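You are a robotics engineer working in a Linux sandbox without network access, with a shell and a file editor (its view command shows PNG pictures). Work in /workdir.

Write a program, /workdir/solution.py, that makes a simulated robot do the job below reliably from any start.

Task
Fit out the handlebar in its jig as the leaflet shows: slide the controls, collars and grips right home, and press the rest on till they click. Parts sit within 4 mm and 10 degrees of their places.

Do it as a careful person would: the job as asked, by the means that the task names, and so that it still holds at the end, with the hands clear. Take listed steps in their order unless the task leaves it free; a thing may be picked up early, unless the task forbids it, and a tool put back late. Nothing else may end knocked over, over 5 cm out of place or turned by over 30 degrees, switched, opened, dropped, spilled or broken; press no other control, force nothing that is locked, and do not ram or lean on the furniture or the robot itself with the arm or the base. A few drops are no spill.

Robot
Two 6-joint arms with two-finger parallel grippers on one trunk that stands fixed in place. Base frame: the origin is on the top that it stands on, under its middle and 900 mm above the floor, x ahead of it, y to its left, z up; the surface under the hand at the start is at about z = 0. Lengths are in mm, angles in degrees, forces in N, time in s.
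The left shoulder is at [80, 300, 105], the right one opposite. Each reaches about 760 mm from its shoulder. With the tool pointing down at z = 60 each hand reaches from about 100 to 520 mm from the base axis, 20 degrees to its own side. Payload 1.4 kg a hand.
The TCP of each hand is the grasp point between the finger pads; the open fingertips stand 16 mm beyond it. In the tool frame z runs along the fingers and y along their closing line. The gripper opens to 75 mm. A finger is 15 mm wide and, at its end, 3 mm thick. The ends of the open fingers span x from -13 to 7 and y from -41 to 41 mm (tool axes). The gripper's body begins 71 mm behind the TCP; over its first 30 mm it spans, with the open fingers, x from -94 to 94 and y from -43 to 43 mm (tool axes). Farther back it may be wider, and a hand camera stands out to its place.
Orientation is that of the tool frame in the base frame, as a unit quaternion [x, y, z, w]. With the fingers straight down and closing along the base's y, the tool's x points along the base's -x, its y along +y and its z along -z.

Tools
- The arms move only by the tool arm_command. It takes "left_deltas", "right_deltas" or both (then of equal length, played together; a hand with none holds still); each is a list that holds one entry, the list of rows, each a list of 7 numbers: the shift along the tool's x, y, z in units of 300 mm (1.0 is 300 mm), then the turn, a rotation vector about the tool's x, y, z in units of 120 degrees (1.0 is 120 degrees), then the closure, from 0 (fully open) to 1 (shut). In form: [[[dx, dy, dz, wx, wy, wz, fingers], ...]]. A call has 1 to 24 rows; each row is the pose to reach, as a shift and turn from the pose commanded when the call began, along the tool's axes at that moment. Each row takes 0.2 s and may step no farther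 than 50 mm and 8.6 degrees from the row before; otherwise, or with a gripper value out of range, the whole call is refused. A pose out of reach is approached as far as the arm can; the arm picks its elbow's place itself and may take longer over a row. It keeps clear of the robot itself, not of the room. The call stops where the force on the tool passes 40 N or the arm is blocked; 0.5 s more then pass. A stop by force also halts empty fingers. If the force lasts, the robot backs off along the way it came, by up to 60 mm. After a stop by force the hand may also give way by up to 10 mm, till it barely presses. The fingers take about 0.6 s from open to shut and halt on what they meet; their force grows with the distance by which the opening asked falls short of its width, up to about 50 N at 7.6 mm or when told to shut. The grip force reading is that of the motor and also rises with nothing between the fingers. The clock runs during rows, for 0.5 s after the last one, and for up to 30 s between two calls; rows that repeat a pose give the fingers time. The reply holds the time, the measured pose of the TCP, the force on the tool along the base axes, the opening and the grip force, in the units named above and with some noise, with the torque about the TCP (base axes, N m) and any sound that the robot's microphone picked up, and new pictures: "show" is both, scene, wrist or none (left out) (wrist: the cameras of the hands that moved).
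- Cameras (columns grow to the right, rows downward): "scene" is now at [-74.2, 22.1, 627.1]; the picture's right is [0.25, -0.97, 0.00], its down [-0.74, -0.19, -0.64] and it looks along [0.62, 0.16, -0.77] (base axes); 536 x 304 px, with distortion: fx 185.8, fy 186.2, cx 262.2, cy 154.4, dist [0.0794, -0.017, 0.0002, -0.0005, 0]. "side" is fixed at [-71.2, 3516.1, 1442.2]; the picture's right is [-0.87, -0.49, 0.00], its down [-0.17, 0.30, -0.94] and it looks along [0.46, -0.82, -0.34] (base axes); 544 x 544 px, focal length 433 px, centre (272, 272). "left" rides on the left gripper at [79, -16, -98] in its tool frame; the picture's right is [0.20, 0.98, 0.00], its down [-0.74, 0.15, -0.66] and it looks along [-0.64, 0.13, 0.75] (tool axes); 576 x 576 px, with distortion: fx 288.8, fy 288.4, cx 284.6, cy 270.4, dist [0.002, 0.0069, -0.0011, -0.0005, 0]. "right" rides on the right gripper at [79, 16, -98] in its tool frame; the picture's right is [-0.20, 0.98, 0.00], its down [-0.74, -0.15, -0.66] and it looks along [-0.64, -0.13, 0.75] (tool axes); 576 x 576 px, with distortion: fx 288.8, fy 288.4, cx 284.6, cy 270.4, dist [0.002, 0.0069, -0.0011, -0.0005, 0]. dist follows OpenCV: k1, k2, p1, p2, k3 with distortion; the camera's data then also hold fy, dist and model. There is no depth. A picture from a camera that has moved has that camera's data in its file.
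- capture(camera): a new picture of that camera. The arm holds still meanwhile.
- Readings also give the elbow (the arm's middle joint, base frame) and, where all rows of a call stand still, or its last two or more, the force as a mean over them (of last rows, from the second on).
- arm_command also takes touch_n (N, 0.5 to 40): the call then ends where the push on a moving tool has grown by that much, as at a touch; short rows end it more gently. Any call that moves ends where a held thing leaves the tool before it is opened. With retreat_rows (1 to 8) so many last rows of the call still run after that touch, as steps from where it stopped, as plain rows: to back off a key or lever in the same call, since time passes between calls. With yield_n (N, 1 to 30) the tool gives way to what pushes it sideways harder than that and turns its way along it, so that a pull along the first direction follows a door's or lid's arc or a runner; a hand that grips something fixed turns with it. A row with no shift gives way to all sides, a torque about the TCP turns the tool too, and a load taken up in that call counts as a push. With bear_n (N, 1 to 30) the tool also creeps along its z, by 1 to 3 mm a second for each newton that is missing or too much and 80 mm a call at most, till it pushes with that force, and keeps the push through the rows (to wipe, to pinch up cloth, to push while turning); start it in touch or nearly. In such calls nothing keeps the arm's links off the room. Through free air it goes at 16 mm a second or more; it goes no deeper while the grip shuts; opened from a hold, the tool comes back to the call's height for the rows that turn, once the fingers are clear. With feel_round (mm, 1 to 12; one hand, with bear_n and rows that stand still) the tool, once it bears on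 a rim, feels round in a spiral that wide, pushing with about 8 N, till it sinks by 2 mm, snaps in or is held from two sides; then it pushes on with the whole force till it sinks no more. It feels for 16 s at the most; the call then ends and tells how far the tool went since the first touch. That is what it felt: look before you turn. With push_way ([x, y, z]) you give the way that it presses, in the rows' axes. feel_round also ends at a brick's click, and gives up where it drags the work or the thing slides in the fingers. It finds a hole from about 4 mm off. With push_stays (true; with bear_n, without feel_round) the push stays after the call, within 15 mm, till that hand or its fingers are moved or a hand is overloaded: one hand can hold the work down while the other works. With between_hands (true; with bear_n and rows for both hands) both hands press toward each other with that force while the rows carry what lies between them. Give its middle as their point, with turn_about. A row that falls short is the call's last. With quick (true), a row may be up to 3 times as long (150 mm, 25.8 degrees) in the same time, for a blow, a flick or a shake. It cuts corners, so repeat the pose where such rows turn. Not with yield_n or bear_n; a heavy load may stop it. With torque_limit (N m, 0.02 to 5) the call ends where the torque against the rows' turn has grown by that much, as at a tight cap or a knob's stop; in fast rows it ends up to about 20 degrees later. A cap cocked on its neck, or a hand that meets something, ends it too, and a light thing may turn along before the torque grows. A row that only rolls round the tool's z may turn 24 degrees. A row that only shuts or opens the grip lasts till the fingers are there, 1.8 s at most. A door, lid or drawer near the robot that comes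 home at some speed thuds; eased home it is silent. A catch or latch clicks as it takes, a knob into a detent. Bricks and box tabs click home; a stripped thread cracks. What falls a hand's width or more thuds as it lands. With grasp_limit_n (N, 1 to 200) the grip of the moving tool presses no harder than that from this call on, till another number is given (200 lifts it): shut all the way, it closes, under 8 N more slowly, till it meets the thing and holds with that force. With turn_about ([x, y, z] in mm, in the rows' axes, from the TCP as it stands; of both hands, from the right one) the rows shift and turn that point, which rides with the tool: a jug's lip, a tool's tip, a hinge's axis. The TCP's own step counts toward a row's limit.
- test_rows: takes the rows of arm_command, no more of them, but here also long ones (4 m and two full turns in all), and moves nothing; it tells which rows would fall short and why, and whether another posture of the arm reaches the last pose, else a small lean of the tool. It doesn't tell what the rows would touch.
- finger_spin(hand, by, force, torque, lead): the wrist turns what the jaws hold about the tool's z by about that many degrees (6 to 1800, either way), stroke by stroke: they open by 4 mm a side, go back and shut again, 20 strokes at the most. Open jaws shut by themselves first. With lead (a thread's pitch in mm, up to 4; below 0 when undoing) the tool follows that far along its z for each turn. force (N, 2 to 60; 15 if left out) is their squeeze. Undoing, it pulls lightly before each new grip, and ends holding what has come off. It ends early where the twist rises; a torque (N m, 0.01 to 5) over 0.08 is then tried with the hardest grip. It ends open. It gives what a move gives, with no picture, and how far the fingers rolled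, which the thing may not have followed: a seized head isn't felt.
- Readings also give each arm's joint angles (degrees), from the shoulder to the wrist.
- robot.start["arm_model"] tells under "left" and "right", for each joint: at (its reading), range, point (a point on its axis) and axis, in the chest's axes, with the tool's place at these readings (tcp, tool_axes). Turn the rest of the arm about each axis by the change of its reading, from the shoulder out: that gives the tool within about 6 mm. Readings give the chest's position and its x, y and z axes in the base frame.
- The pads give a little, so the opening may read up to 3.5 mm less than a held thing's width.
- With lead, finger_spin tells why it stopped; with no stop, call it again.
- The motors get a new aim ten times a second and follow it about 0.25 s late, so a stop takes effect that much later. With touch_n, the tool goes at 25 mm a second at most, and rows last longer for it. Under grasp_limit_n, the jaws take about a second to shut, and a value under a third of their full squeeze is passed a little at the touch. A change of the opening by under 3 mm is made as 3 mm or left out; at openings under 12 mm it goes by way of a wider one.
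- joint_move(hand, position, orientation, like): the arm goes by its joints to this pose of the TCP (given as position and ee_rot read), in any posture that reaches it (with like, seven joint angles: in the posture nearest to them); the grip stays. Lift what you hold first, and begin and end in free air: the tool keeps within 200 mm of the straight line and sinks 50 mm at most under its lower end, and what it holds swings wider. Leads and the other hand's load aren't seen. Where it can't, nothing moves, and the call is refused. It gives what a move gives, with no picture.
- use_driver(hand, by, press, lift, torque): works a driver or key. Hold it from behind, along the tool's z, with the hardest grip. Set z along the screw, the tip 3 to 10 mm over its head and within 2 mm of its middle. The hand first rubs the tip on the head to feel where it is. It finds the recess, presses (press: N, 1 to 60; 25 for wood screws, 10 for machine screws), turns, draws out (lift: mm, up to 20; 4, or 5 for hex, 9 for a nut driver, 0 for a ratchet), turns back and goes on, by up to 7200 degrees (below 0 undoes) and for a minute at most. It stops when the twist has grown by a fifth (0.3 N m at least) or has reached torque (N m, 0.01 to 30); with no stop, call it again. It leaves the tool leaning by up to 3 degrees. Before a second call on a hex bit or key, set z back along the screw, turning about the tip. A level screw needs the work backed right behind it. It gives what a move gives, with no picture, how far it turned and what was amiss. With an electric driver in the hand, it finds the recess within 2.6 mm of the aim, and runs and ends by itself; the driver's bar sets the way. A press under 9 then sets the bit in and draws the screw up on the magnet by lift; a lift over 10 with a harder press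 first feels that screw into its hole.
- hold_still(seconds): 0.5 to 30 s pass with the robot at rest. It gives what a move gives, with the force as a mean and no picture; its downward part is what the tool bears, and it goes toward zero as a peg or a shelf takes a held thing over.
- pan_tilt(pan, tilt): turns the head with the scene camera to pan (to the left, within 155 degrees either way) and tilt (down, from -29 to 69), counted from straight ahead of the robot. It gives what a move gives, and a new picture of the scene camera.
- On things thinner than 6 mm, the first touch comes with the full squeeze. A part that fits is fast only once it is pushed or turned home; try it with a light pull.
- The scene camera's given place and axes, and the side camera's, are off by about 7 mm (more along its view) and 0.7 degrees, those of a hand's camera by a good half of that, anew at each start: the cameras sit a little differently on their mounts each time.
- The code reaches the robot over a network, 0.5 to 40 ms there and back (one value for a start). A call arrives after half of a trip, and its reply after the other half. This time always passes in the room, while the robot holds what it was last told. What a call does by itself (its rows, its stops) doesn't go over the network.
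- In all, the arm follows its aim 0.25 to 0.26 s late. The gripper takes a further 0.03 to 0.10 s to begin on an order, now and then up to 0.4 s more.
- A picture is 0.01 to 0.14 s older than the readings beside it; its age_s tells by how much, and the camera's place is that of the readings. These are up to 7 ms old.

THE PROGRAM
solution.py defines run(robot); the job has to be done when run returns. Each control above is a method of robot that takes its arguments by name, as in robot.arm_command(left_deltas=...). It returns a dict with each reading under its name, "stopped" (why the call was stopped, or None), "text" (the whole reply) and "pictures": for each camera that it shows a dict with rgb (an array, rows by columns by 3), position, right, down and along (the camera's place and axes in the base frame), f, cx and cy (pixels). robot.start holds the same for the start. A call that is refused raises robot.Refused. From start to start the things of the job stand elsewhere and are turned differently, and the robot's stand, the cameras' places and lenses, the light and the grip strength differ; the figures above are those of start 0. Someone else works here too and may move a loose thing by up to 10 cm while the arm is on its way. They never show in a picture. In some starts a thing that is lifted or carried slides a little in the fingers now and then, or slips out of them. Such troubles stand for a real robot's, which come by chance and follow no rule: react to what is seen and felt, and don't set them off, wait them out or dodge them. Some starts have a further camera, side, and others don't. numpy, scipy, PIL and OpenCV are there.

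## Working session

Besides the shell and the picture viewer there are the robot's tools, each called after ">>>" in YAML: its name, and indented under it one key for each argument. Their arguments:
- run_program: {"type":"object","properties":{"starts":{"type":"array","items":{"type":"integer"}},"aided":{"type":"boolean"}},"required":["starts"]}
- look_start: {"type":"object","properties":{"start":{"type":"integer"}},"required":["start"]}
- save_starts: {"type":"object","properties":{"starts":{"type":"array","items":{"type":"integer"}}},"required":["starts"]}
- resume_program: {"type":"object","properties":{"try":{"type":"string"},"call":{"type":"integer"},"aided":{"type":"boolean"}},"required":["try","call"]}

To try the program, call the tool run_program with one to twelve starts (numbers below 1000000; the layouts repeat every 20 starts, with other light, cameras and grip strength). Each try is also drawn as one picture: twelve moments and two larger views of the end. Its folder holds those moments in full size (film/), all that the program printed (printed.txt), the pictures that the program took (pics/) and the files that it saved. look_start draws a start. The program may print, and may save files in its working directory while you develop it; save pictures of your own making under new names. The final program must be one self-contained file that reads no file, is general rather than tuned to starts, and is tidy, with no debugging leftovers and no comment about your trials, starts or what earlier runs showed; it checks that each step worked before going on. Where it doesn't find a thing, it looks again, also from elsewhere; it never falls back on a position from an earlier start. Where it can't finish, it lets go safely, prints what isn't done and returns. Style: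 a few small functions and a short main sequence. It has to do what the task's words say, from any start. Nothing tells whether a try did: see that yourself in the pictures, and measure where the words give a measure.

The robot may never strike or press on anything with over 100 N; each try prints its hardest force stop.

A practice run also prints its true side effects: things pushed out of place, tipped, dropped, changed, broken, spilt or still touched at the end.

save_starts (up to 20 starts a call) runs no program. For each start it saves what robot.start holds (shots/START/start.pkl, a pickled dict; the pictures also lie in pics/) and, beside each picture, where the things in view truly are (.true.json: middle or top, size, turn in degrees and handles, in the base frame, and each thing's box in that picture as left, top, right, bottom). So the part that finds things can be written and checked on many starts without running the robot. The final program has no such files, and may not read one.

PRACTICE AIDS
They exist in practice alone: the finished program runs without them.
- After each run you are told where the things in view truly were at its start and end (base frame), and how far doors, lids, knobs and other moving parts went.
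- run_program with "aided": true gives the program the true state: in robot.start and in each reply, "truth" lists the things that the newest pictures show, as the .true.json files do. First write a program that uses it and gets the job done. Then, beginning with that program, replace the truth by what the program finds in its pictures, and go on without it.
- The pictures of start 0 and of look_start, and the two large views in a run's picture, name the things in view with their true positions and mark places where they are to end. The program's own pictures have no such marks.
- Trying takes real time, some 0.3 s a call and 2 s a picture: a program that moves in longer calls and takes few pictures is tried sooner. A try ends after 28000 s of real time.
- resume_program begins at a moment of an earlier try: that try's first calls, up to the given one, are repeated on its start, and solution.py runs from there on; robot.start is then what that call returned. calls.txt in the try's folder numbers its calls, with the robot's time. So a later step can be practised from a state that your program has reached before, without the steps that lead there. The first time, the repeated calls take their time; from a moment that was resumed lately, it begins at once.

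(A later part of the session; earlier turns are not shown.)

```bash
cd /workdir; cat src/f_job.py
```

```text
# ---------------------------------------------------------------- moving among the things

HOVER = 32           # height over its hold from which the hand comes down on a part
LOOKOUTS = [(-25, 170, 81, -75, 30), (-30, 100, 111, -10, 22), (-20, 230, 96, 0, 20), (-15, 300, 55, -10, 15)]


def station(arm, x, y, z, yaw, lean):
    """A pose of the tool; y and yaw count toward the arm's own side."""
    return pose((x, y * arm.outward, z)) @ pointing(yaw * arm.outward, lean)


def before_leaflet(points):
    return AHEAD + (points[..., 2] - MAT) / 5 - points[..., 0]


def motor_gap(arm, T):
    """The gap between the leaflet and the motor that stands out from the wrist, away from the arm's foot."""
    away = (carry(T, WRIST) - carry(arm.base, arm.foot[:3, 3])) * (1, 1, 0)
    motor = carry(T, WRIST) + 54 * unit(away - away @ T[:3, 2] * T[:3, 2])
    return before_leaflet(motor) - 35 if LEAFLET[0] - 30 < motor[1] < LEAFLET[1] + 30 else np.inf


def clearances(arm, tools, opening, tree):
    """For each tool pose the least gap, up to 20 mm, between the hand with what it holds and anything else.

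    The place of the hand's body is less surely known than that of the fingers, so it keeps a margin.
    """
    solids = hand(opening) + [(CAMERA, arm.mount)] + ([(arm.held.shape, arm.hold)] if arm.held else [])
    points = np.concatenate([carry(T, shape.skin[::5 if shape is PALM else 2]) for shape, T in solids])
    margins, points = 3 * (points[:, 2] < -60), np.array([carry(T, points) for T in tools])
    gaps = tree.query(points, distance_upper_bound=24)[0] - margins, points[..., 2] - MAT, before_leaflet(points)
    return np.minimum(np.min(gaps, axis=(0, 2)), [motor_gap(arm, T) for T in tools]).clip(max=20)


def travel(arm, goal, parts):
    """Takes the tool to the goal by the first way that is clear: direct, or up, over and down."""
    def over(q, height, ahead):
        T = arm.tool(q)
        return arm.joints(pose((min(T[0, 3], ahead), T[1, 3], max(T[2, 3], height)), T[:3, :3]), q)
    end, tree, ways = arm.joints(goal), obstacles(parts, arm.held), []
    for height, ahead in [(height, x) for height in (MAT, -20, 20, 50, 80, 110) for x in (AHEAD, 70)]:
        stops = [arm.q, over(arm.q, height, ahead), over(end, height, ahead), end]
        path = np.concatenate([arm.line(first, last) for first, last in zip(stops, stops[1:])])
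        tools = np.array([arm.tool(q) for q in path])
        gaps = clearances(arm, tools, max(arm.opening, arm.asked), tree)
        wanted = np.min([gaps[i] + norm(tools[:, :3, 3] - tools[i, :3, 3], axis=1) / 4 for i in (0, -1)], 0)
        ways.append((np.maximum(wanted.clip(max=18) - 1 - gaps, 0).sum(), gaps, path))
        if ways[-1][0] == 0:
            break
    _, gaps, path = min(ways, key=lambda way: way[0])
    if gaps.min() < min(gaps[0], gaps[-1], 8) - 3:
        raise Setback("there is no clear way for the hand")
    arm.follow(path, np.where(gaps < 17, 12, 30))


def withdraw(arm):
    arm.move(shifted(arm.tool(), UP * 25 - arm.tool()[:3, 2] * 15))


def park(arms, parts):
    for arm in arms:
        goal = arm.base @ station(arm, 230, 340, 180, -20, 20)
        if not arm.held and norm(between(arm.tool(), goal)[:3]) > 30:
            travel(arm, goal, parts)


# ---------------------------------------------------------------- finding everything

def locate(arm):
    """Looks for the jig from high up, from one place after another. Returns the view that shows it."""
    arm.move(arm.base @ station(arm, 230, 300, 190, 0, 20), pace=25)
    for y in (50, 170, -40, 290):
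        arm.move(arm.base @ station(arm, 215, y, 205, -20, 25), pace=30)
        view = View(arm)
        find_jig(arm, view)
        if arm.located:
            see_jig(arm, view, [])
            return view
    raise Setback("the jig is not to be seen")


def tour(arm, parts, ahead, aside):
    views = [] if arm.located else [locate(arm)]
    for x, y, *rest in LOOKOUTS:
        travel(arm, station(arm, x + ahead, y + aside, *rest), parts)
        views.append(look(arm, parts))
    park([arm], parts)
    return views


def survey(arms, parts):
    """Finds the parts whose places aren't known, the coloured ones first; for any that is missing it looks again."""
    views = []
    for ahead, aside in ((0, 0), (35, 35), (80, 0)):
        views += [view for arm in arms for view in tour(arm, parts, ahead, aside)]
        for part in sorted(parts, key=lambda part: part.grey):
            if part.pose is None and not find(part, views, parts, 0) and ahead:
                find(part, views, parts, 180)
            if part.pose is not None and part.found_at is None:
                part.found_at = part.levelled()
        if all(part.pose is not None for part in parts):
            return


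# ---------------------------------------------------------------- picking

def plan_hold(arm, part, parts):
    """Merit, number and goal of the hold that leaves the most room at both ends, and a view of the part.

    The goal is its home; but a part that was moved into a corner first goes back to where it was found.
    """
    def room(T, away, opening, enough):
        gap = np.interp(min(arm.leeway(T), arm.leeway(shifted(T, away))), (-2, 3, 22), (0, 1, 20))
        if gap > 0:
            gap = min(gap, clearances(arm, [T, shifted(T, away)], opening, tree).min())
        return np.clip(gap / enough, 0, 1) ** 2

    def in_view(T, at):
        eye = inv(T @ arm.mount)
        blockers = [(shape, eye @ there) for shape, there in scenery(parts, part)]
        return 1.1 - hidden(carry(eye @ at, part.shape.skin[::5]), blockers).mean()
    tree, plans, lying = obstacles(parts, part), [(0, 0, part.home)], part.levelled()
    for rank, (hold, width) in enumerate(choices := part.choices()):
        start, end, opening = lying @ hold, part.home @ hold, gape(width, part.slack)
        liking = np.exp(-rank / len(choices) / 2 - 2 * part.shunned.count((arm, rank)))
        merit = liking * room(start, UP * HOVER, opening, 7)
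        merit = merit and merit * in_view(shifted(start, UP * HOVER), lying) * in_view(start, lying)
        if merit and part.due and (part.caught or rank < len(part.holds)):
            fitting = room(end, -part.way * (part.entry + 15), gape(width, 8), 5) * in_view(end, part.home) ** 3
            strain = min(arm.leeway(end, part.way * 28 * part.clicks) - 5, 0) / 3
            plans.append((merit * fitting * np.exp(strain), rank, part.home))
        if merit and (part.astray() or not part.due):
            for yaw in (0, 45, -45, 90, -90):
                goal = part.found_at @ turn("z", yaw)
                plans.append((merit * room(goal @ hold, UP * HOVER, opening, 4) / (5 + abs(yaw) / 3), rank, goal))
    return max(plans, key=lambda plan: plan[0])


def reach_for(arm, part, parts):
    """Brings the fingers round the part; they come down once they are seen to be above it. Returns the hold."""
    merit, rank, part.goal = plan_hold(arm, part, parts)
    if not merit:
        part.forget()
        raise Setback(f"there is no room to take the {part.name}")
    hold, arm.width = part.choices()[rank]
    arm.work, arm.asked, part.pose = part, gape(arm.width, part.slack), part.levelled()
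    planned = part.pose
    part.shunned.append((arm, rank))
    travel(arm, shifted(part.pose @ hold, UP * HOVER), parts)
    for _ in range(3):
        if not see_part(arm, part, part.unsure(7, 10), parts) and not part.engaged():
            part.forget()
            raise Setback(f"the {part.name} is not where it was")
        if not part.cradled and norm(between(planned, part.pose)[:3]) > 10:
            raise Setback(f"the {part.name} has been moved")
        above = shifted(part.pose @ hold, UP * HOVER)
        off = norm(between(arm.tool(), above)[:3])
        if off > 2.5:
            arm.move(above, pace=6, shake=1.3 * (off > 4))
        if off < 5:
            break
    for attempt in range(3):
        arm.move(part.pose @ hold, pace=6, shake=1.3 * (attempt > 1 or part.round))
        see_part(arm, part, part.unsure(2.5, 3), parts)
        off = norm(between(arm.tool(), part.pose @ hold)[:3])
        if off < (1.4 if part.round else 2):
            break
    if off > 5:
        raise Setback(f"the hand does not get to the {part.name}")
    return hold


def pick(arm, part, parts):
    hold = reach_for(arm, part, parts)
    arm.grip(arm.width - 2.5 if part.soft else 0)
    if not -5 < arm.opening - arm.width < 1.6:
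        part.forget()
        raise Setback(f"the fingers missed the {part.name}")
    if part.soft:
        arm.grip(0, newtons=4)
    part.shunned.pop()
    arm.held, arm.hold = part, inv(arm.tool()) @ part.pose
    arm.hold[1, 3] = inv(hold)[1, 3]
    if not part.engaged():
        part.taken_at = part.taken_at if part.presses else part.levelled()
        arm.move(shifted(arm.tool(), UP * HOVER))
    look(arm, parts)


def lay_down(arm, place, parts):
    part = arm.held
    travel(arm, shifted(place, UP * HOVER) @ inv(arm.hold), parts)
    align(arm, shifted(place, UP * 15), parts)
    play(pushing(arm, place, -UP, 4), wait=2)
    arm.release()
    part.pose = place
    withdraw(arm)


def back_up(arm, part, parts):
    """Sets the shut fingertips on a part that sits in its socket and only lacks its click."""
    hold = reach_for(arm, part, parts)
    if not part.engaged():
        raise Setback(f"the {part.name} has come off")
    play({arm: arm.course(arm.way_to(shifted(part.pose @ hold, 7 * part.way)), 2)}, wait=2)


# ---------------------------------------------------------------- fitting

def align(arm, target, parts):
    """Brings the held part to the target in free air, by eye."""
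    part = arm.held
    for attempt in range(4):
        arm.move(target @ inv(arm.hold), pace=6, shake=1.5 * (attempt > 0))
        look(arm, parts)
        miss = carry(part.pose, part.nose) - carry(target, part.nose)
        if norm(np.cross(miss, part.way)) < 1 and norm(between(part.pose, target)[3:]) < 0.035:
            return


def pushing(arm, target, force, pace, shake=0.0):
    """The course that takes the held part toward the target, pushing with this force."""
    return {arm: arm.course(arm.way_to(target @ inv(arm.hold)), pace, force, shake)}


def thread(arm, part, parts):
    """Puts the held part over the bar's end. Later tries aim at places round the first."""
    aim = carry(turn("y", 137 * part.tries), UP * 1.3 * np.sqrt(part.tries % 8))
    aim -= UP * 0.5 * (part.shape in (COLLAR, GRIP, CAP))
    on = shifted(part.before_home(max(part.entry - 6, 0)), aim)
    align(arm, shifted(part.before_home(part.entry + 7), aim), parts)
    play(pushing(arm, on, 0 * UP, 4))
    play(pushing(arm, on, 2 * part.way, 6, shake=1.6), wait=2)
    if part.clicks:
        play(pushing(arm, shifted(part.home, -2 * UP), 2.5 * part.way - 1.5 * UP, 3, shake=1.5), wait=2)


def insert(arm, part, parts):
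    """Dips an edge of the held part past the socket's rim, draws it against the rim's wall and sets the part level.

    Then it tugs the part aside, which takes it off the rim if it isn't in.
    """
    def dipped(edge):
        slope, nose = np.minimum(1.5 / foot, 0.12) * edge, carry(part.home, part.nose)
        return pose(nose + UP * (RIM - 1.5)) @ twist((0, 0, 0, -slope[1], slope[0], 0)) @ pose(-nose) @ part.home

    def room(edge):
        T = shifted(dipped(edge), UP * 6) @ inv(arm.hold)
        return min(arm.leeway(T) - 3, clearances(arm, [T], arm.opening, tree)[0])
    foot, tree = part.shape.skin[part.shape.skin[:, 2] < part.nose[2] + 0.1, :2].max(0), obstacles(parts, part)
    back, aside = unit(arm.tool()[:2, :2].T)
    edges = [-1.4 * back, 1.4 * back] if part.round else [(1, 1), (1, -1), (-1, 1), (-1, -1)]
    edges = sorted(edges, key=room, reverse=True)
    edge = edges[part.tries % max(sum(room(edge) > 0 for edge in edges), 1)]
    T, wall = dipped(edge), np.r_[edge, 0] * (-1 if part.shape is COVER else 1)
    short = shifted(T, -wall * (3.5 if part.round else 2.5))
    align(arm, shifted(short, UP * 11), parts)
    play(pushing(arm, shifted(short, -1.5 * UP), 0 * UP, 3), wait=1)
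    play(pushing(arm, shifted(T, wall), 2.2 * wall - 2.2 * UP, 4, shake=1.5))
    play(pushing(arm, part.before_home(1.2), wall - 4 * UP, 3, shake=1.6))
    aside = np.r_[aside, 0] * np.copysign(1, aside @ wall[:2])
    play(pushing(arm, shifted(part.before_home(1.2), 3 * aside), 1.5 * aside - 2.5 * UP, 3, shake=1.5), wait=1)


def has_caught(part, view):
    """Whether the held part is on the bar, or has stayed in its fitting; the view tells little along its ray."""
    if not part.clicks:
        return part.shortfall() < part.entry - 3.5
    miss, ray = part.pose[:3, 3] - part.before_home(1.3)[:3, 3], unit(part.pose[:3, 3] - view.camera[:3, 3])
    return norm(np.cross(miss, ray)) < 2.8 and abs(miss @ ray) < 6 and (miss[2] < 2.6 or part.tries > 2)


def engage(arm, part, parts):
    """Gets the held part on the bar or into its socket. If that fails, a part that is easily put back is laid down."""
    part.caught = False
    travel(arm, part.before_home(part.entry + 20) @ inv(arm.hold), parts)
    look(arm, parts)
    for _ in range(4):
        (thread if part.on_bar else insert)(arm, part, parts)
        part.tries += 1
        if part.heard >= 1:
            part.pose, part.caught = part.home, True
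        else:
            part.caught = has_caught(part, look(arm, parts))
        if part.engaged():
            return
        part.caught = False
    if (part.soft or not part.cradled) and not part.presses:
        arm.move(shifted(arm.tool(), -15 * part.way))
        lay_down(arm, part.taken_at, parts)
    raise Setback(f"the {part.name} does not go on")


def slide(arm, part, parts):
    """Slides the held part along the bar till it is home, pushing harder where it sticks."""
    force = 2
    while force < 13:
        left = part.shortfall()
        goal = max(left - (14 if left > part.entry - 10 else 48), 0)
        force = force if goal else max(force, 5)
        play(pushing(arm, part.before_home(goal), force * part.way, 8, shake=1.5 * (force > 2)), wait=2)
        look(arm, parts)
        if not goal and part.shortfall() < force / 2.8:
            return
        if not goal or part.shortfall() > (left + goal) / 2:
            force += 2.5
    raise Setback(f"the {part.name} sticks on the bar")


def clicked(step):
    return sum(part.heard for part in step) >= sum(part.clicks for part in step)


def bear(arms, force):
    """Pushes the held parts on, in step with each other. The arms bear over 26 N only briefly, and then stop."""
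    courses = {arm: arm.course([arm.q], 6 if 0 < force < 30 else 20, force * arm.work.way) for arm in arms}
    count = max(map(len, courses.values()))
    with suppress(Setback):
        play({arm: np.linspace(arm.aim, course[-1], count + 1)[1:] for arm, course in courses.items()}, wait=2)


def press(arms, step):
    """Presses the held parts harder and harder till they click, and lets the arms unbend again."""
    for force in (11, 16, 21, 26, 31, 35, 39):
        if not clicked(step):
            bear(arms, force)
    bear(arms, 0)
    bear(arms, 0)


def let_go(arm, part, parts):
    """Opens the fingers, draws back, and looks where the part sits."""
    arm.release()
    withdraw(arm)
    see_part(arm, part, part.unsure(2.5, 3), parts)


def fit(arms, step, parts):
    """Fits the parts of a step, one for each of these arms, going on from wherever they are."""
    for arm, part in zip(arms, step):
        if not arm.held:
            (back_up if part.engaged() and not part.on_bar else pick)(arm, part, parts)
        if part.goal is not part.home:
            return lay_down(arm, part.goal, parts)
        if not part.engaged():
            engage(arm, part, parts)
    if part.clicks:
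        press(arms, step)
    else:
        slide(arm, part, parts)
    if not (clicked(step) or part.on_bar):
        part.presses += 1
        part.caught = bool(arm.held) and part.presses > 1 and has_caught(part, look(arm, parts))
        if arm.held and not part.caught:
            raise Setback(f"the {part.name} does not click")
    for arm, part in zip(arms, step):
        part.pose = part.home
        let_go(arm, part, parts)
    if not (clicked(step) and all(part.seated() for part in step)):
        raise Setback(f"the {step[0].name} is not home")
    for part in step:
        part.pose, part.fitted = part.at_rest(), True


def straighten(arm, part, parts):
    """Turns the drooping brake lever up in the play of its ring and lets it down wedged. Returns its tilt then."""
    hold, arm.width = part.holds[0]
    arm.work, arm.asked, goal = None, gape(arm.width, 16), part.at_rest() @ hold
    travel(arm, shifted(goal, UP * HOVER), parts)
    for height in (HOVER, 0, 0):
        look(arm, parts)
        arm.move(shifted(goal, UP * height), pace=6)
    arm.grip(0, newtons=7)
    start = arm.tool()
    for angle, push, shake in ((-8, 2, 1.2), (0, 3, 0)):
        play({arm: arm.course(arm.way_to(turn("y", angle) @ start), 1, np.array([push, 0, -1]), shake)}, wait=1)
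    arm.release()
    withdraw(arm)
    T, _ = look(arm, parts).measure(part.shape, part.at_rest(), part.unsure(2.5, 3), scenery(parts, part))
    return np.degrees(np.arccos(T[2, 2]))
```

```bash
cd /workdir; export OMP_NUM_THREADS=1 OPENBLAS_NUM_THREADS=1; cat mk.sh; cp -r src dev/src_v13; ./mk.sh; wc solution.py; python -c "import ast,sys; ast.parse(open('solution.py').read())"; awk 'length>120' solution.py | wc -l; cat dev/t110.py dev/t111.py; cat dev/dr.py
```

```text
#!/bin/bash
cd /workdir; cat src/[a-g]_*.py > dev/core.py
if [ -n "$1" ]; then cat dev/core.py dev/hooks.py dev/$1.py > solution.py; else cat src/*.py > solution.py; fi
python -m py_compile solution.py
 1364  8974 67726 solution.py
0
# offline finder for fallen parts on the circle views of the drop runs
import sys,time,pickle; args=sys.argv[1:]; sys.argv=['x']; exec(open('/workdir/dev/rp.py').read().split("if __name__")[0])
def cases():
    for n in range(143,148):
        R=Run(f'037_start{n}')
        for d in pickle.load(open(R.dir+'/drops.pkl','rb')):
            if d['views'] and d['truth']: yield n,R,d
def load(R,d):
    parts=leaflet(); views=[]
    for p in parts: p.pose,p.found_at=d['known'][p.name],d['found'][p.name]
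    for call,cam,hand in d['views']:
        v=View.__new__(View); Picture.__init__(v,R.shot(call,d['side'])); v.camera=cam; v.hand=shapes(hand); views.append(v)
    return parts,next(p for p in parts if p.name==d['name']),views
def tilt(part,T):
    if part.shape in (COLLAR,CAP,GRIP): return np.degrees(np.arccos(T[2,1]))
    return np.degrees(np.arccos(T[2,2]))
def mid(part,T): s=part.shape.skin; return carry(T,(s.min(0)+s.max(0))/2)
def crop(v,part,T,things,half=60):
    c=v.project(carry(inv(v.camera),mid(part,T))); x,y=np.clip(c,half,576-half).astype(int)
    return overlay(v,[([(part.shape,np.eye(4))],inv(v.camera)@T,v.blockers(things),(255,0,255))],1.4,(x-half,y-half,x+half,y+half))
exec(open('/workdir/dev/t110.py').read())
def spot2(views, colours, width, lyings, yaws, things, count):
    masks = [view.uncovered(view.blockers(things)) for view in views]
    maps = [[np.dstack([view.likeness(colour, width) * mask, mask]) for view, mask in zip(views, masks)] for _, colour in colours]
    apart, found = abs((yaws[:, None] - yaws + 180) % 360 - 180), []
    for lying in lyings:
        score = np.prod([coverage(views, m, carry(lying, points), yaws) for m, (points, _) in zip(maps, colours)], 0) ** (1 / len(colours))
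        for _ in range(count):
            k, i, j = np.unravel_index(score.argmax(), score.shape)
            found.append((score[k, i, j], pose((*FIELD[i, j], 0)) @ turn("z", yaws[k]) @ lying))
            score[apart[k] <= 15, max(i - 4, 0):i + 5, max(j - 4, 0):j + 5] = 0
    return sorted(found, key=lambda f: -f[0])
def tumbles(part, n=60):
    out = []
    for k in range(n):
        T = turn("x", np.degrees(np.arccos(1 - 2 * k / (n - 1)))) @ turn("z", 137.5 * k)
        P = carry(T, part.shape.skin)
        out.append(shifted(T, (0, 0, MAT + 2 - P[:, 2].min())))
    return out
def judged(part, T, views, things, mm, degrees):
    fits = [view.measure(part.shape, T, doubt(mm, degrees), things) for view in views]
    w = np.array([q ** 4 + 1e-6 for _, q in fits])
    T = T @ twist(np.average([between(T, F) for F, _ in fits], 0, w))
    return np.mean([(q - 0.4) * view.shown(part.shape, F, things) for view, (F, q) in zip(views, fits)]), T, [int(100 * q) for _, q in fits]
def fallen(part, views, parts):
    things = scenery(parts, part) + [(BACKDROP, np.eye(4))] * int(part.grey)
    colours = [(skin[RANDOM.choice(len(skin), 24)], colour) for skin, colour in zip(part.shape.skins, part.colours)]
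    width = 2 * max(int(np.ptp(part.shape.skins[0], axis=0).min()), 8) + 5
    t0 = time.time()
    c = spot2(views, colours, max(width, 61), tumbles(part), np.arange(0, 360, 30), things, 12)[:400]; t1 = time.time()
    best = sorted(views, key=lambda view: -view.shown(part.shape, c[0][1], things))[:3]
    c = [(s, T, None) for s, T in c]
    for keep, n, mm, deg in ((400, 1, 4, 12), (60, 3, 3, 8), (15, 3, 2, 4), (5, 3, 1.5, 2)):
        c = sorted((judged(part, T, best[:n], things, mm, deg) for _, T, _ in c[:keep]), key=lambda f: -f[0])
    return c, best, things, t1 - t0, time.time() - t1
if __name__ == '__main__':
    ims = []
    for i, (n, R, d) in enumerate(cases()):
        if i % int(args[1]) != int(args[0]): continue
        if d['name'] in ('key', 'display') and n > 143: continue
        parts, part, views = load(R, d); c, best, things, ta, tb = fallen(part, views, parts); tr = d['truth'][0]; m, T, q = c[0]
        print(n, d['name'], len(views), 'err', np.array(tr['centre']) - [250, 70, 94] - mid(part, T), 'tilt %.0f/%d' % (tilt(part, T), tr['tilt']), 'm %.0f' % m, q, [(int(m), int(tilt(part, T))) for m, T, _ in c[1:]], 't %.0f %.0f' % (ta, tb), flush=True)
        im = crop(best[0], part, T, things); cv2.putText(im, f'{n} {d["name"][:9]}', (3, 12), 0, 0.4, (0, 255, 255), 1); ims.append(im)
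        sheet(f'/tmp/f{args[0]}.png', list(ims), 7)
DROPS = {143: [110.7, 111.6, 103.5, 117.1, 113.4, 105.8], 144: [102.1, 106.5, 95.7, 107.9, 106.0, 95.7], 145: [98.3, 101.8, 98.1, 103.5, 102.2, 99.7], 146: [125.1, 121.5, 106.1, 125.5, 119.3, 105.7], 147: [103.6, 108.1, 101.3, 125.0, 126.1, 115.6]}
def whole(robot):
    main(robot)
    r = robot.capture(camera='scene')
    for t in r.get('truth') or []:
        if any(k in t['name'] for k in ('brake', 'board', 'jig', 'leaflet')): log('FINAL', t['name'], t['centre'], t['size'], t['yaw'], t['tilt'])
    log('FINAL tilts', [(t['name'].split()[-1], t['tilt']) for t in r.get('truth') or [] if t['centre'][2] > 80 and abs(t['centre'][0] - 270) < 70])

def circle(arm, place, parts):
    views, tree = [], obstacles(parts, None)
    for yaw in (-100, -50, 0, 50, 100):
        for lean in (15, 30):
            T = pose((*place[:2], MAT + 80)) @ pointing(yaw, lean)
            if arm.leeway(T) > 3 and clearances(arm, [T], OPEN, tree)[0] > 12:
                with suppress(Setback):
                    travel(arm, T, parts)
                    views.append(look(arm, parts)); views[-1].call = CALL[0]
                break
    return views
def experiment(robot):
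    p = robot.start['pictures']['left']
    n = [k for k, v in DROPS.items() if norm(np.subtract(v, np.concatenate([robot.start['pictures'][k]['rgb'].mean((0, 1)) for k in ('left', 'right')]))) < 1.5]
    if not n: return whole(robot)
    rng = np.random.default_rng(n[0]); parts = leaflet(); out = []
    arms = [Arm(robot, side, parts) for side in ("right", "left")]
    arms[0].other, arms[1].other = arms[::-1]
    survey(arms, parts)
    by = {p.name: p for p in parts}
    for name in ('bell', 'right collar', 'key', 'left end cap', 'right signal', 'display', 'right end cap', 'left collar', 'left signal', 'brake lever', 'lamp'):
        part = by[name]; part.due = True
        try:
            arm = hand_for(part, arms, parts); park([a for a in arms if a is not arm], parts)
            pick(arm, part, parts)
            d, follow = rng.uniform(-25, 110), arm.follow
            def cut(path, pace, shake=0.0):
                P = np.array([arm.tool(q)[:3, 3] for q in path]); k = max(2, np.searchsorted(np.cumsum(np.r_[0, norm(np.diff(P, axis=0), axis=1)]), d))
                follow(path[:k], np.broadcast_to(pace, len(path))[:k])
            if d > 0:
                arm.follow = cut
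                try: travel(arm, part.before_home(part.entry + 20) @ inv(arm.hold), parts)
                finally: del arm.follow
            at = arm.tool() @ arm.hold; arm.held = None; arm.grip(OPEN); arm.stand(); part.pose = None
            withdraw(arm); look(arm, parts)
            tr = robot.capture(camera='scene').get('truth') or []
            key = name.split()[-1]
            c = [t for t in tr if key in t['name'] and (key not in ('grip', 'display') or t['name'].split()[-1] == key) and 'holder' not in t['name']]
            others = [q.pose[:3, 3] for q in parts if q.pose is not None and q.shape is part.shape]
            c.sort(key=lambda t: -min([norm(np.array(t['centre']) - [250, 70, 94] - o) for o in others] + [1e3]))
            place = np.array(c[0]['centre']) - [250, 70, 94] if c else at[:3, 3]
            known = {q.name: q.pose for q in parts}
            part.pose = pose(place - part.shape.skin.mean(0))
            views = circle(arm, place, parts)
            c2 = [t for t in LAST['r'].get('truth') or [] if c and t['name'] == c[0]['name']]
            c2.sort(key=lambda t: norm(np.array(t['centre']) - c[0]['centre']))
            log('DROP', name, 'from', at[:3, 3] + [250, 70, 94], 'to', [{k: t[k] for k in ('centre', 'size', 'yaw', 'tilt')} for t in c[:1] + c2[:1]], 'views', [v.call for v in views])
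            out.append(dict(name=name, side=arm.side, at=at, truth=(c2 or c)[:1], known=known, found={q.name: q.found_at for q in parts}, views=[(v.call, v.camera, [(SHAPES[id(s)], T) for s, T in v.hand]) for v in views]))
            pickle.dump(out, open('drops.pkl', 'wb'))
        except Setback as e:
            log('SKIP', name, e)
            for a in arms:
                with suppress(Setback): put_away(a, parts)
    park(arms, parts)
```

```bash
cd /workdir; export OMP_NUM_THREADS=1 OPENBLAS_NUM_THREADS=1; cp solution.py dev/solution_v13_clean.py; cat dev/smoke.py | head -20; (nohup python dev/t111.py 0 1 > /tmp/t111.txt 2>&1 &)
```

```text
# runs solution.py against a fake robot that replays start readings: catches hook errors only
import pickle,os,sys,numpy as np
os.chdir('/tmp')
g={'__name__':'sol'}; exec(open('/workdir/solution.py').read(),g)
st=pickle.load(open('/workdir/shots/0/start.pkl','rb'))
class R:
    start=st
    class Refused(Exception): pass
    def arm_command(s,**k): return dict(st,stopped=None,text='time: 1\nfoo')
    def joint_move(s,**k): return dict(st,stopped=None,text='time: 1\nfoo')
g['run'](R()); print(open('/tmp/log.txt').read()[-1500:] if os.path.exists('/tmp/log.txt') else '')
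```

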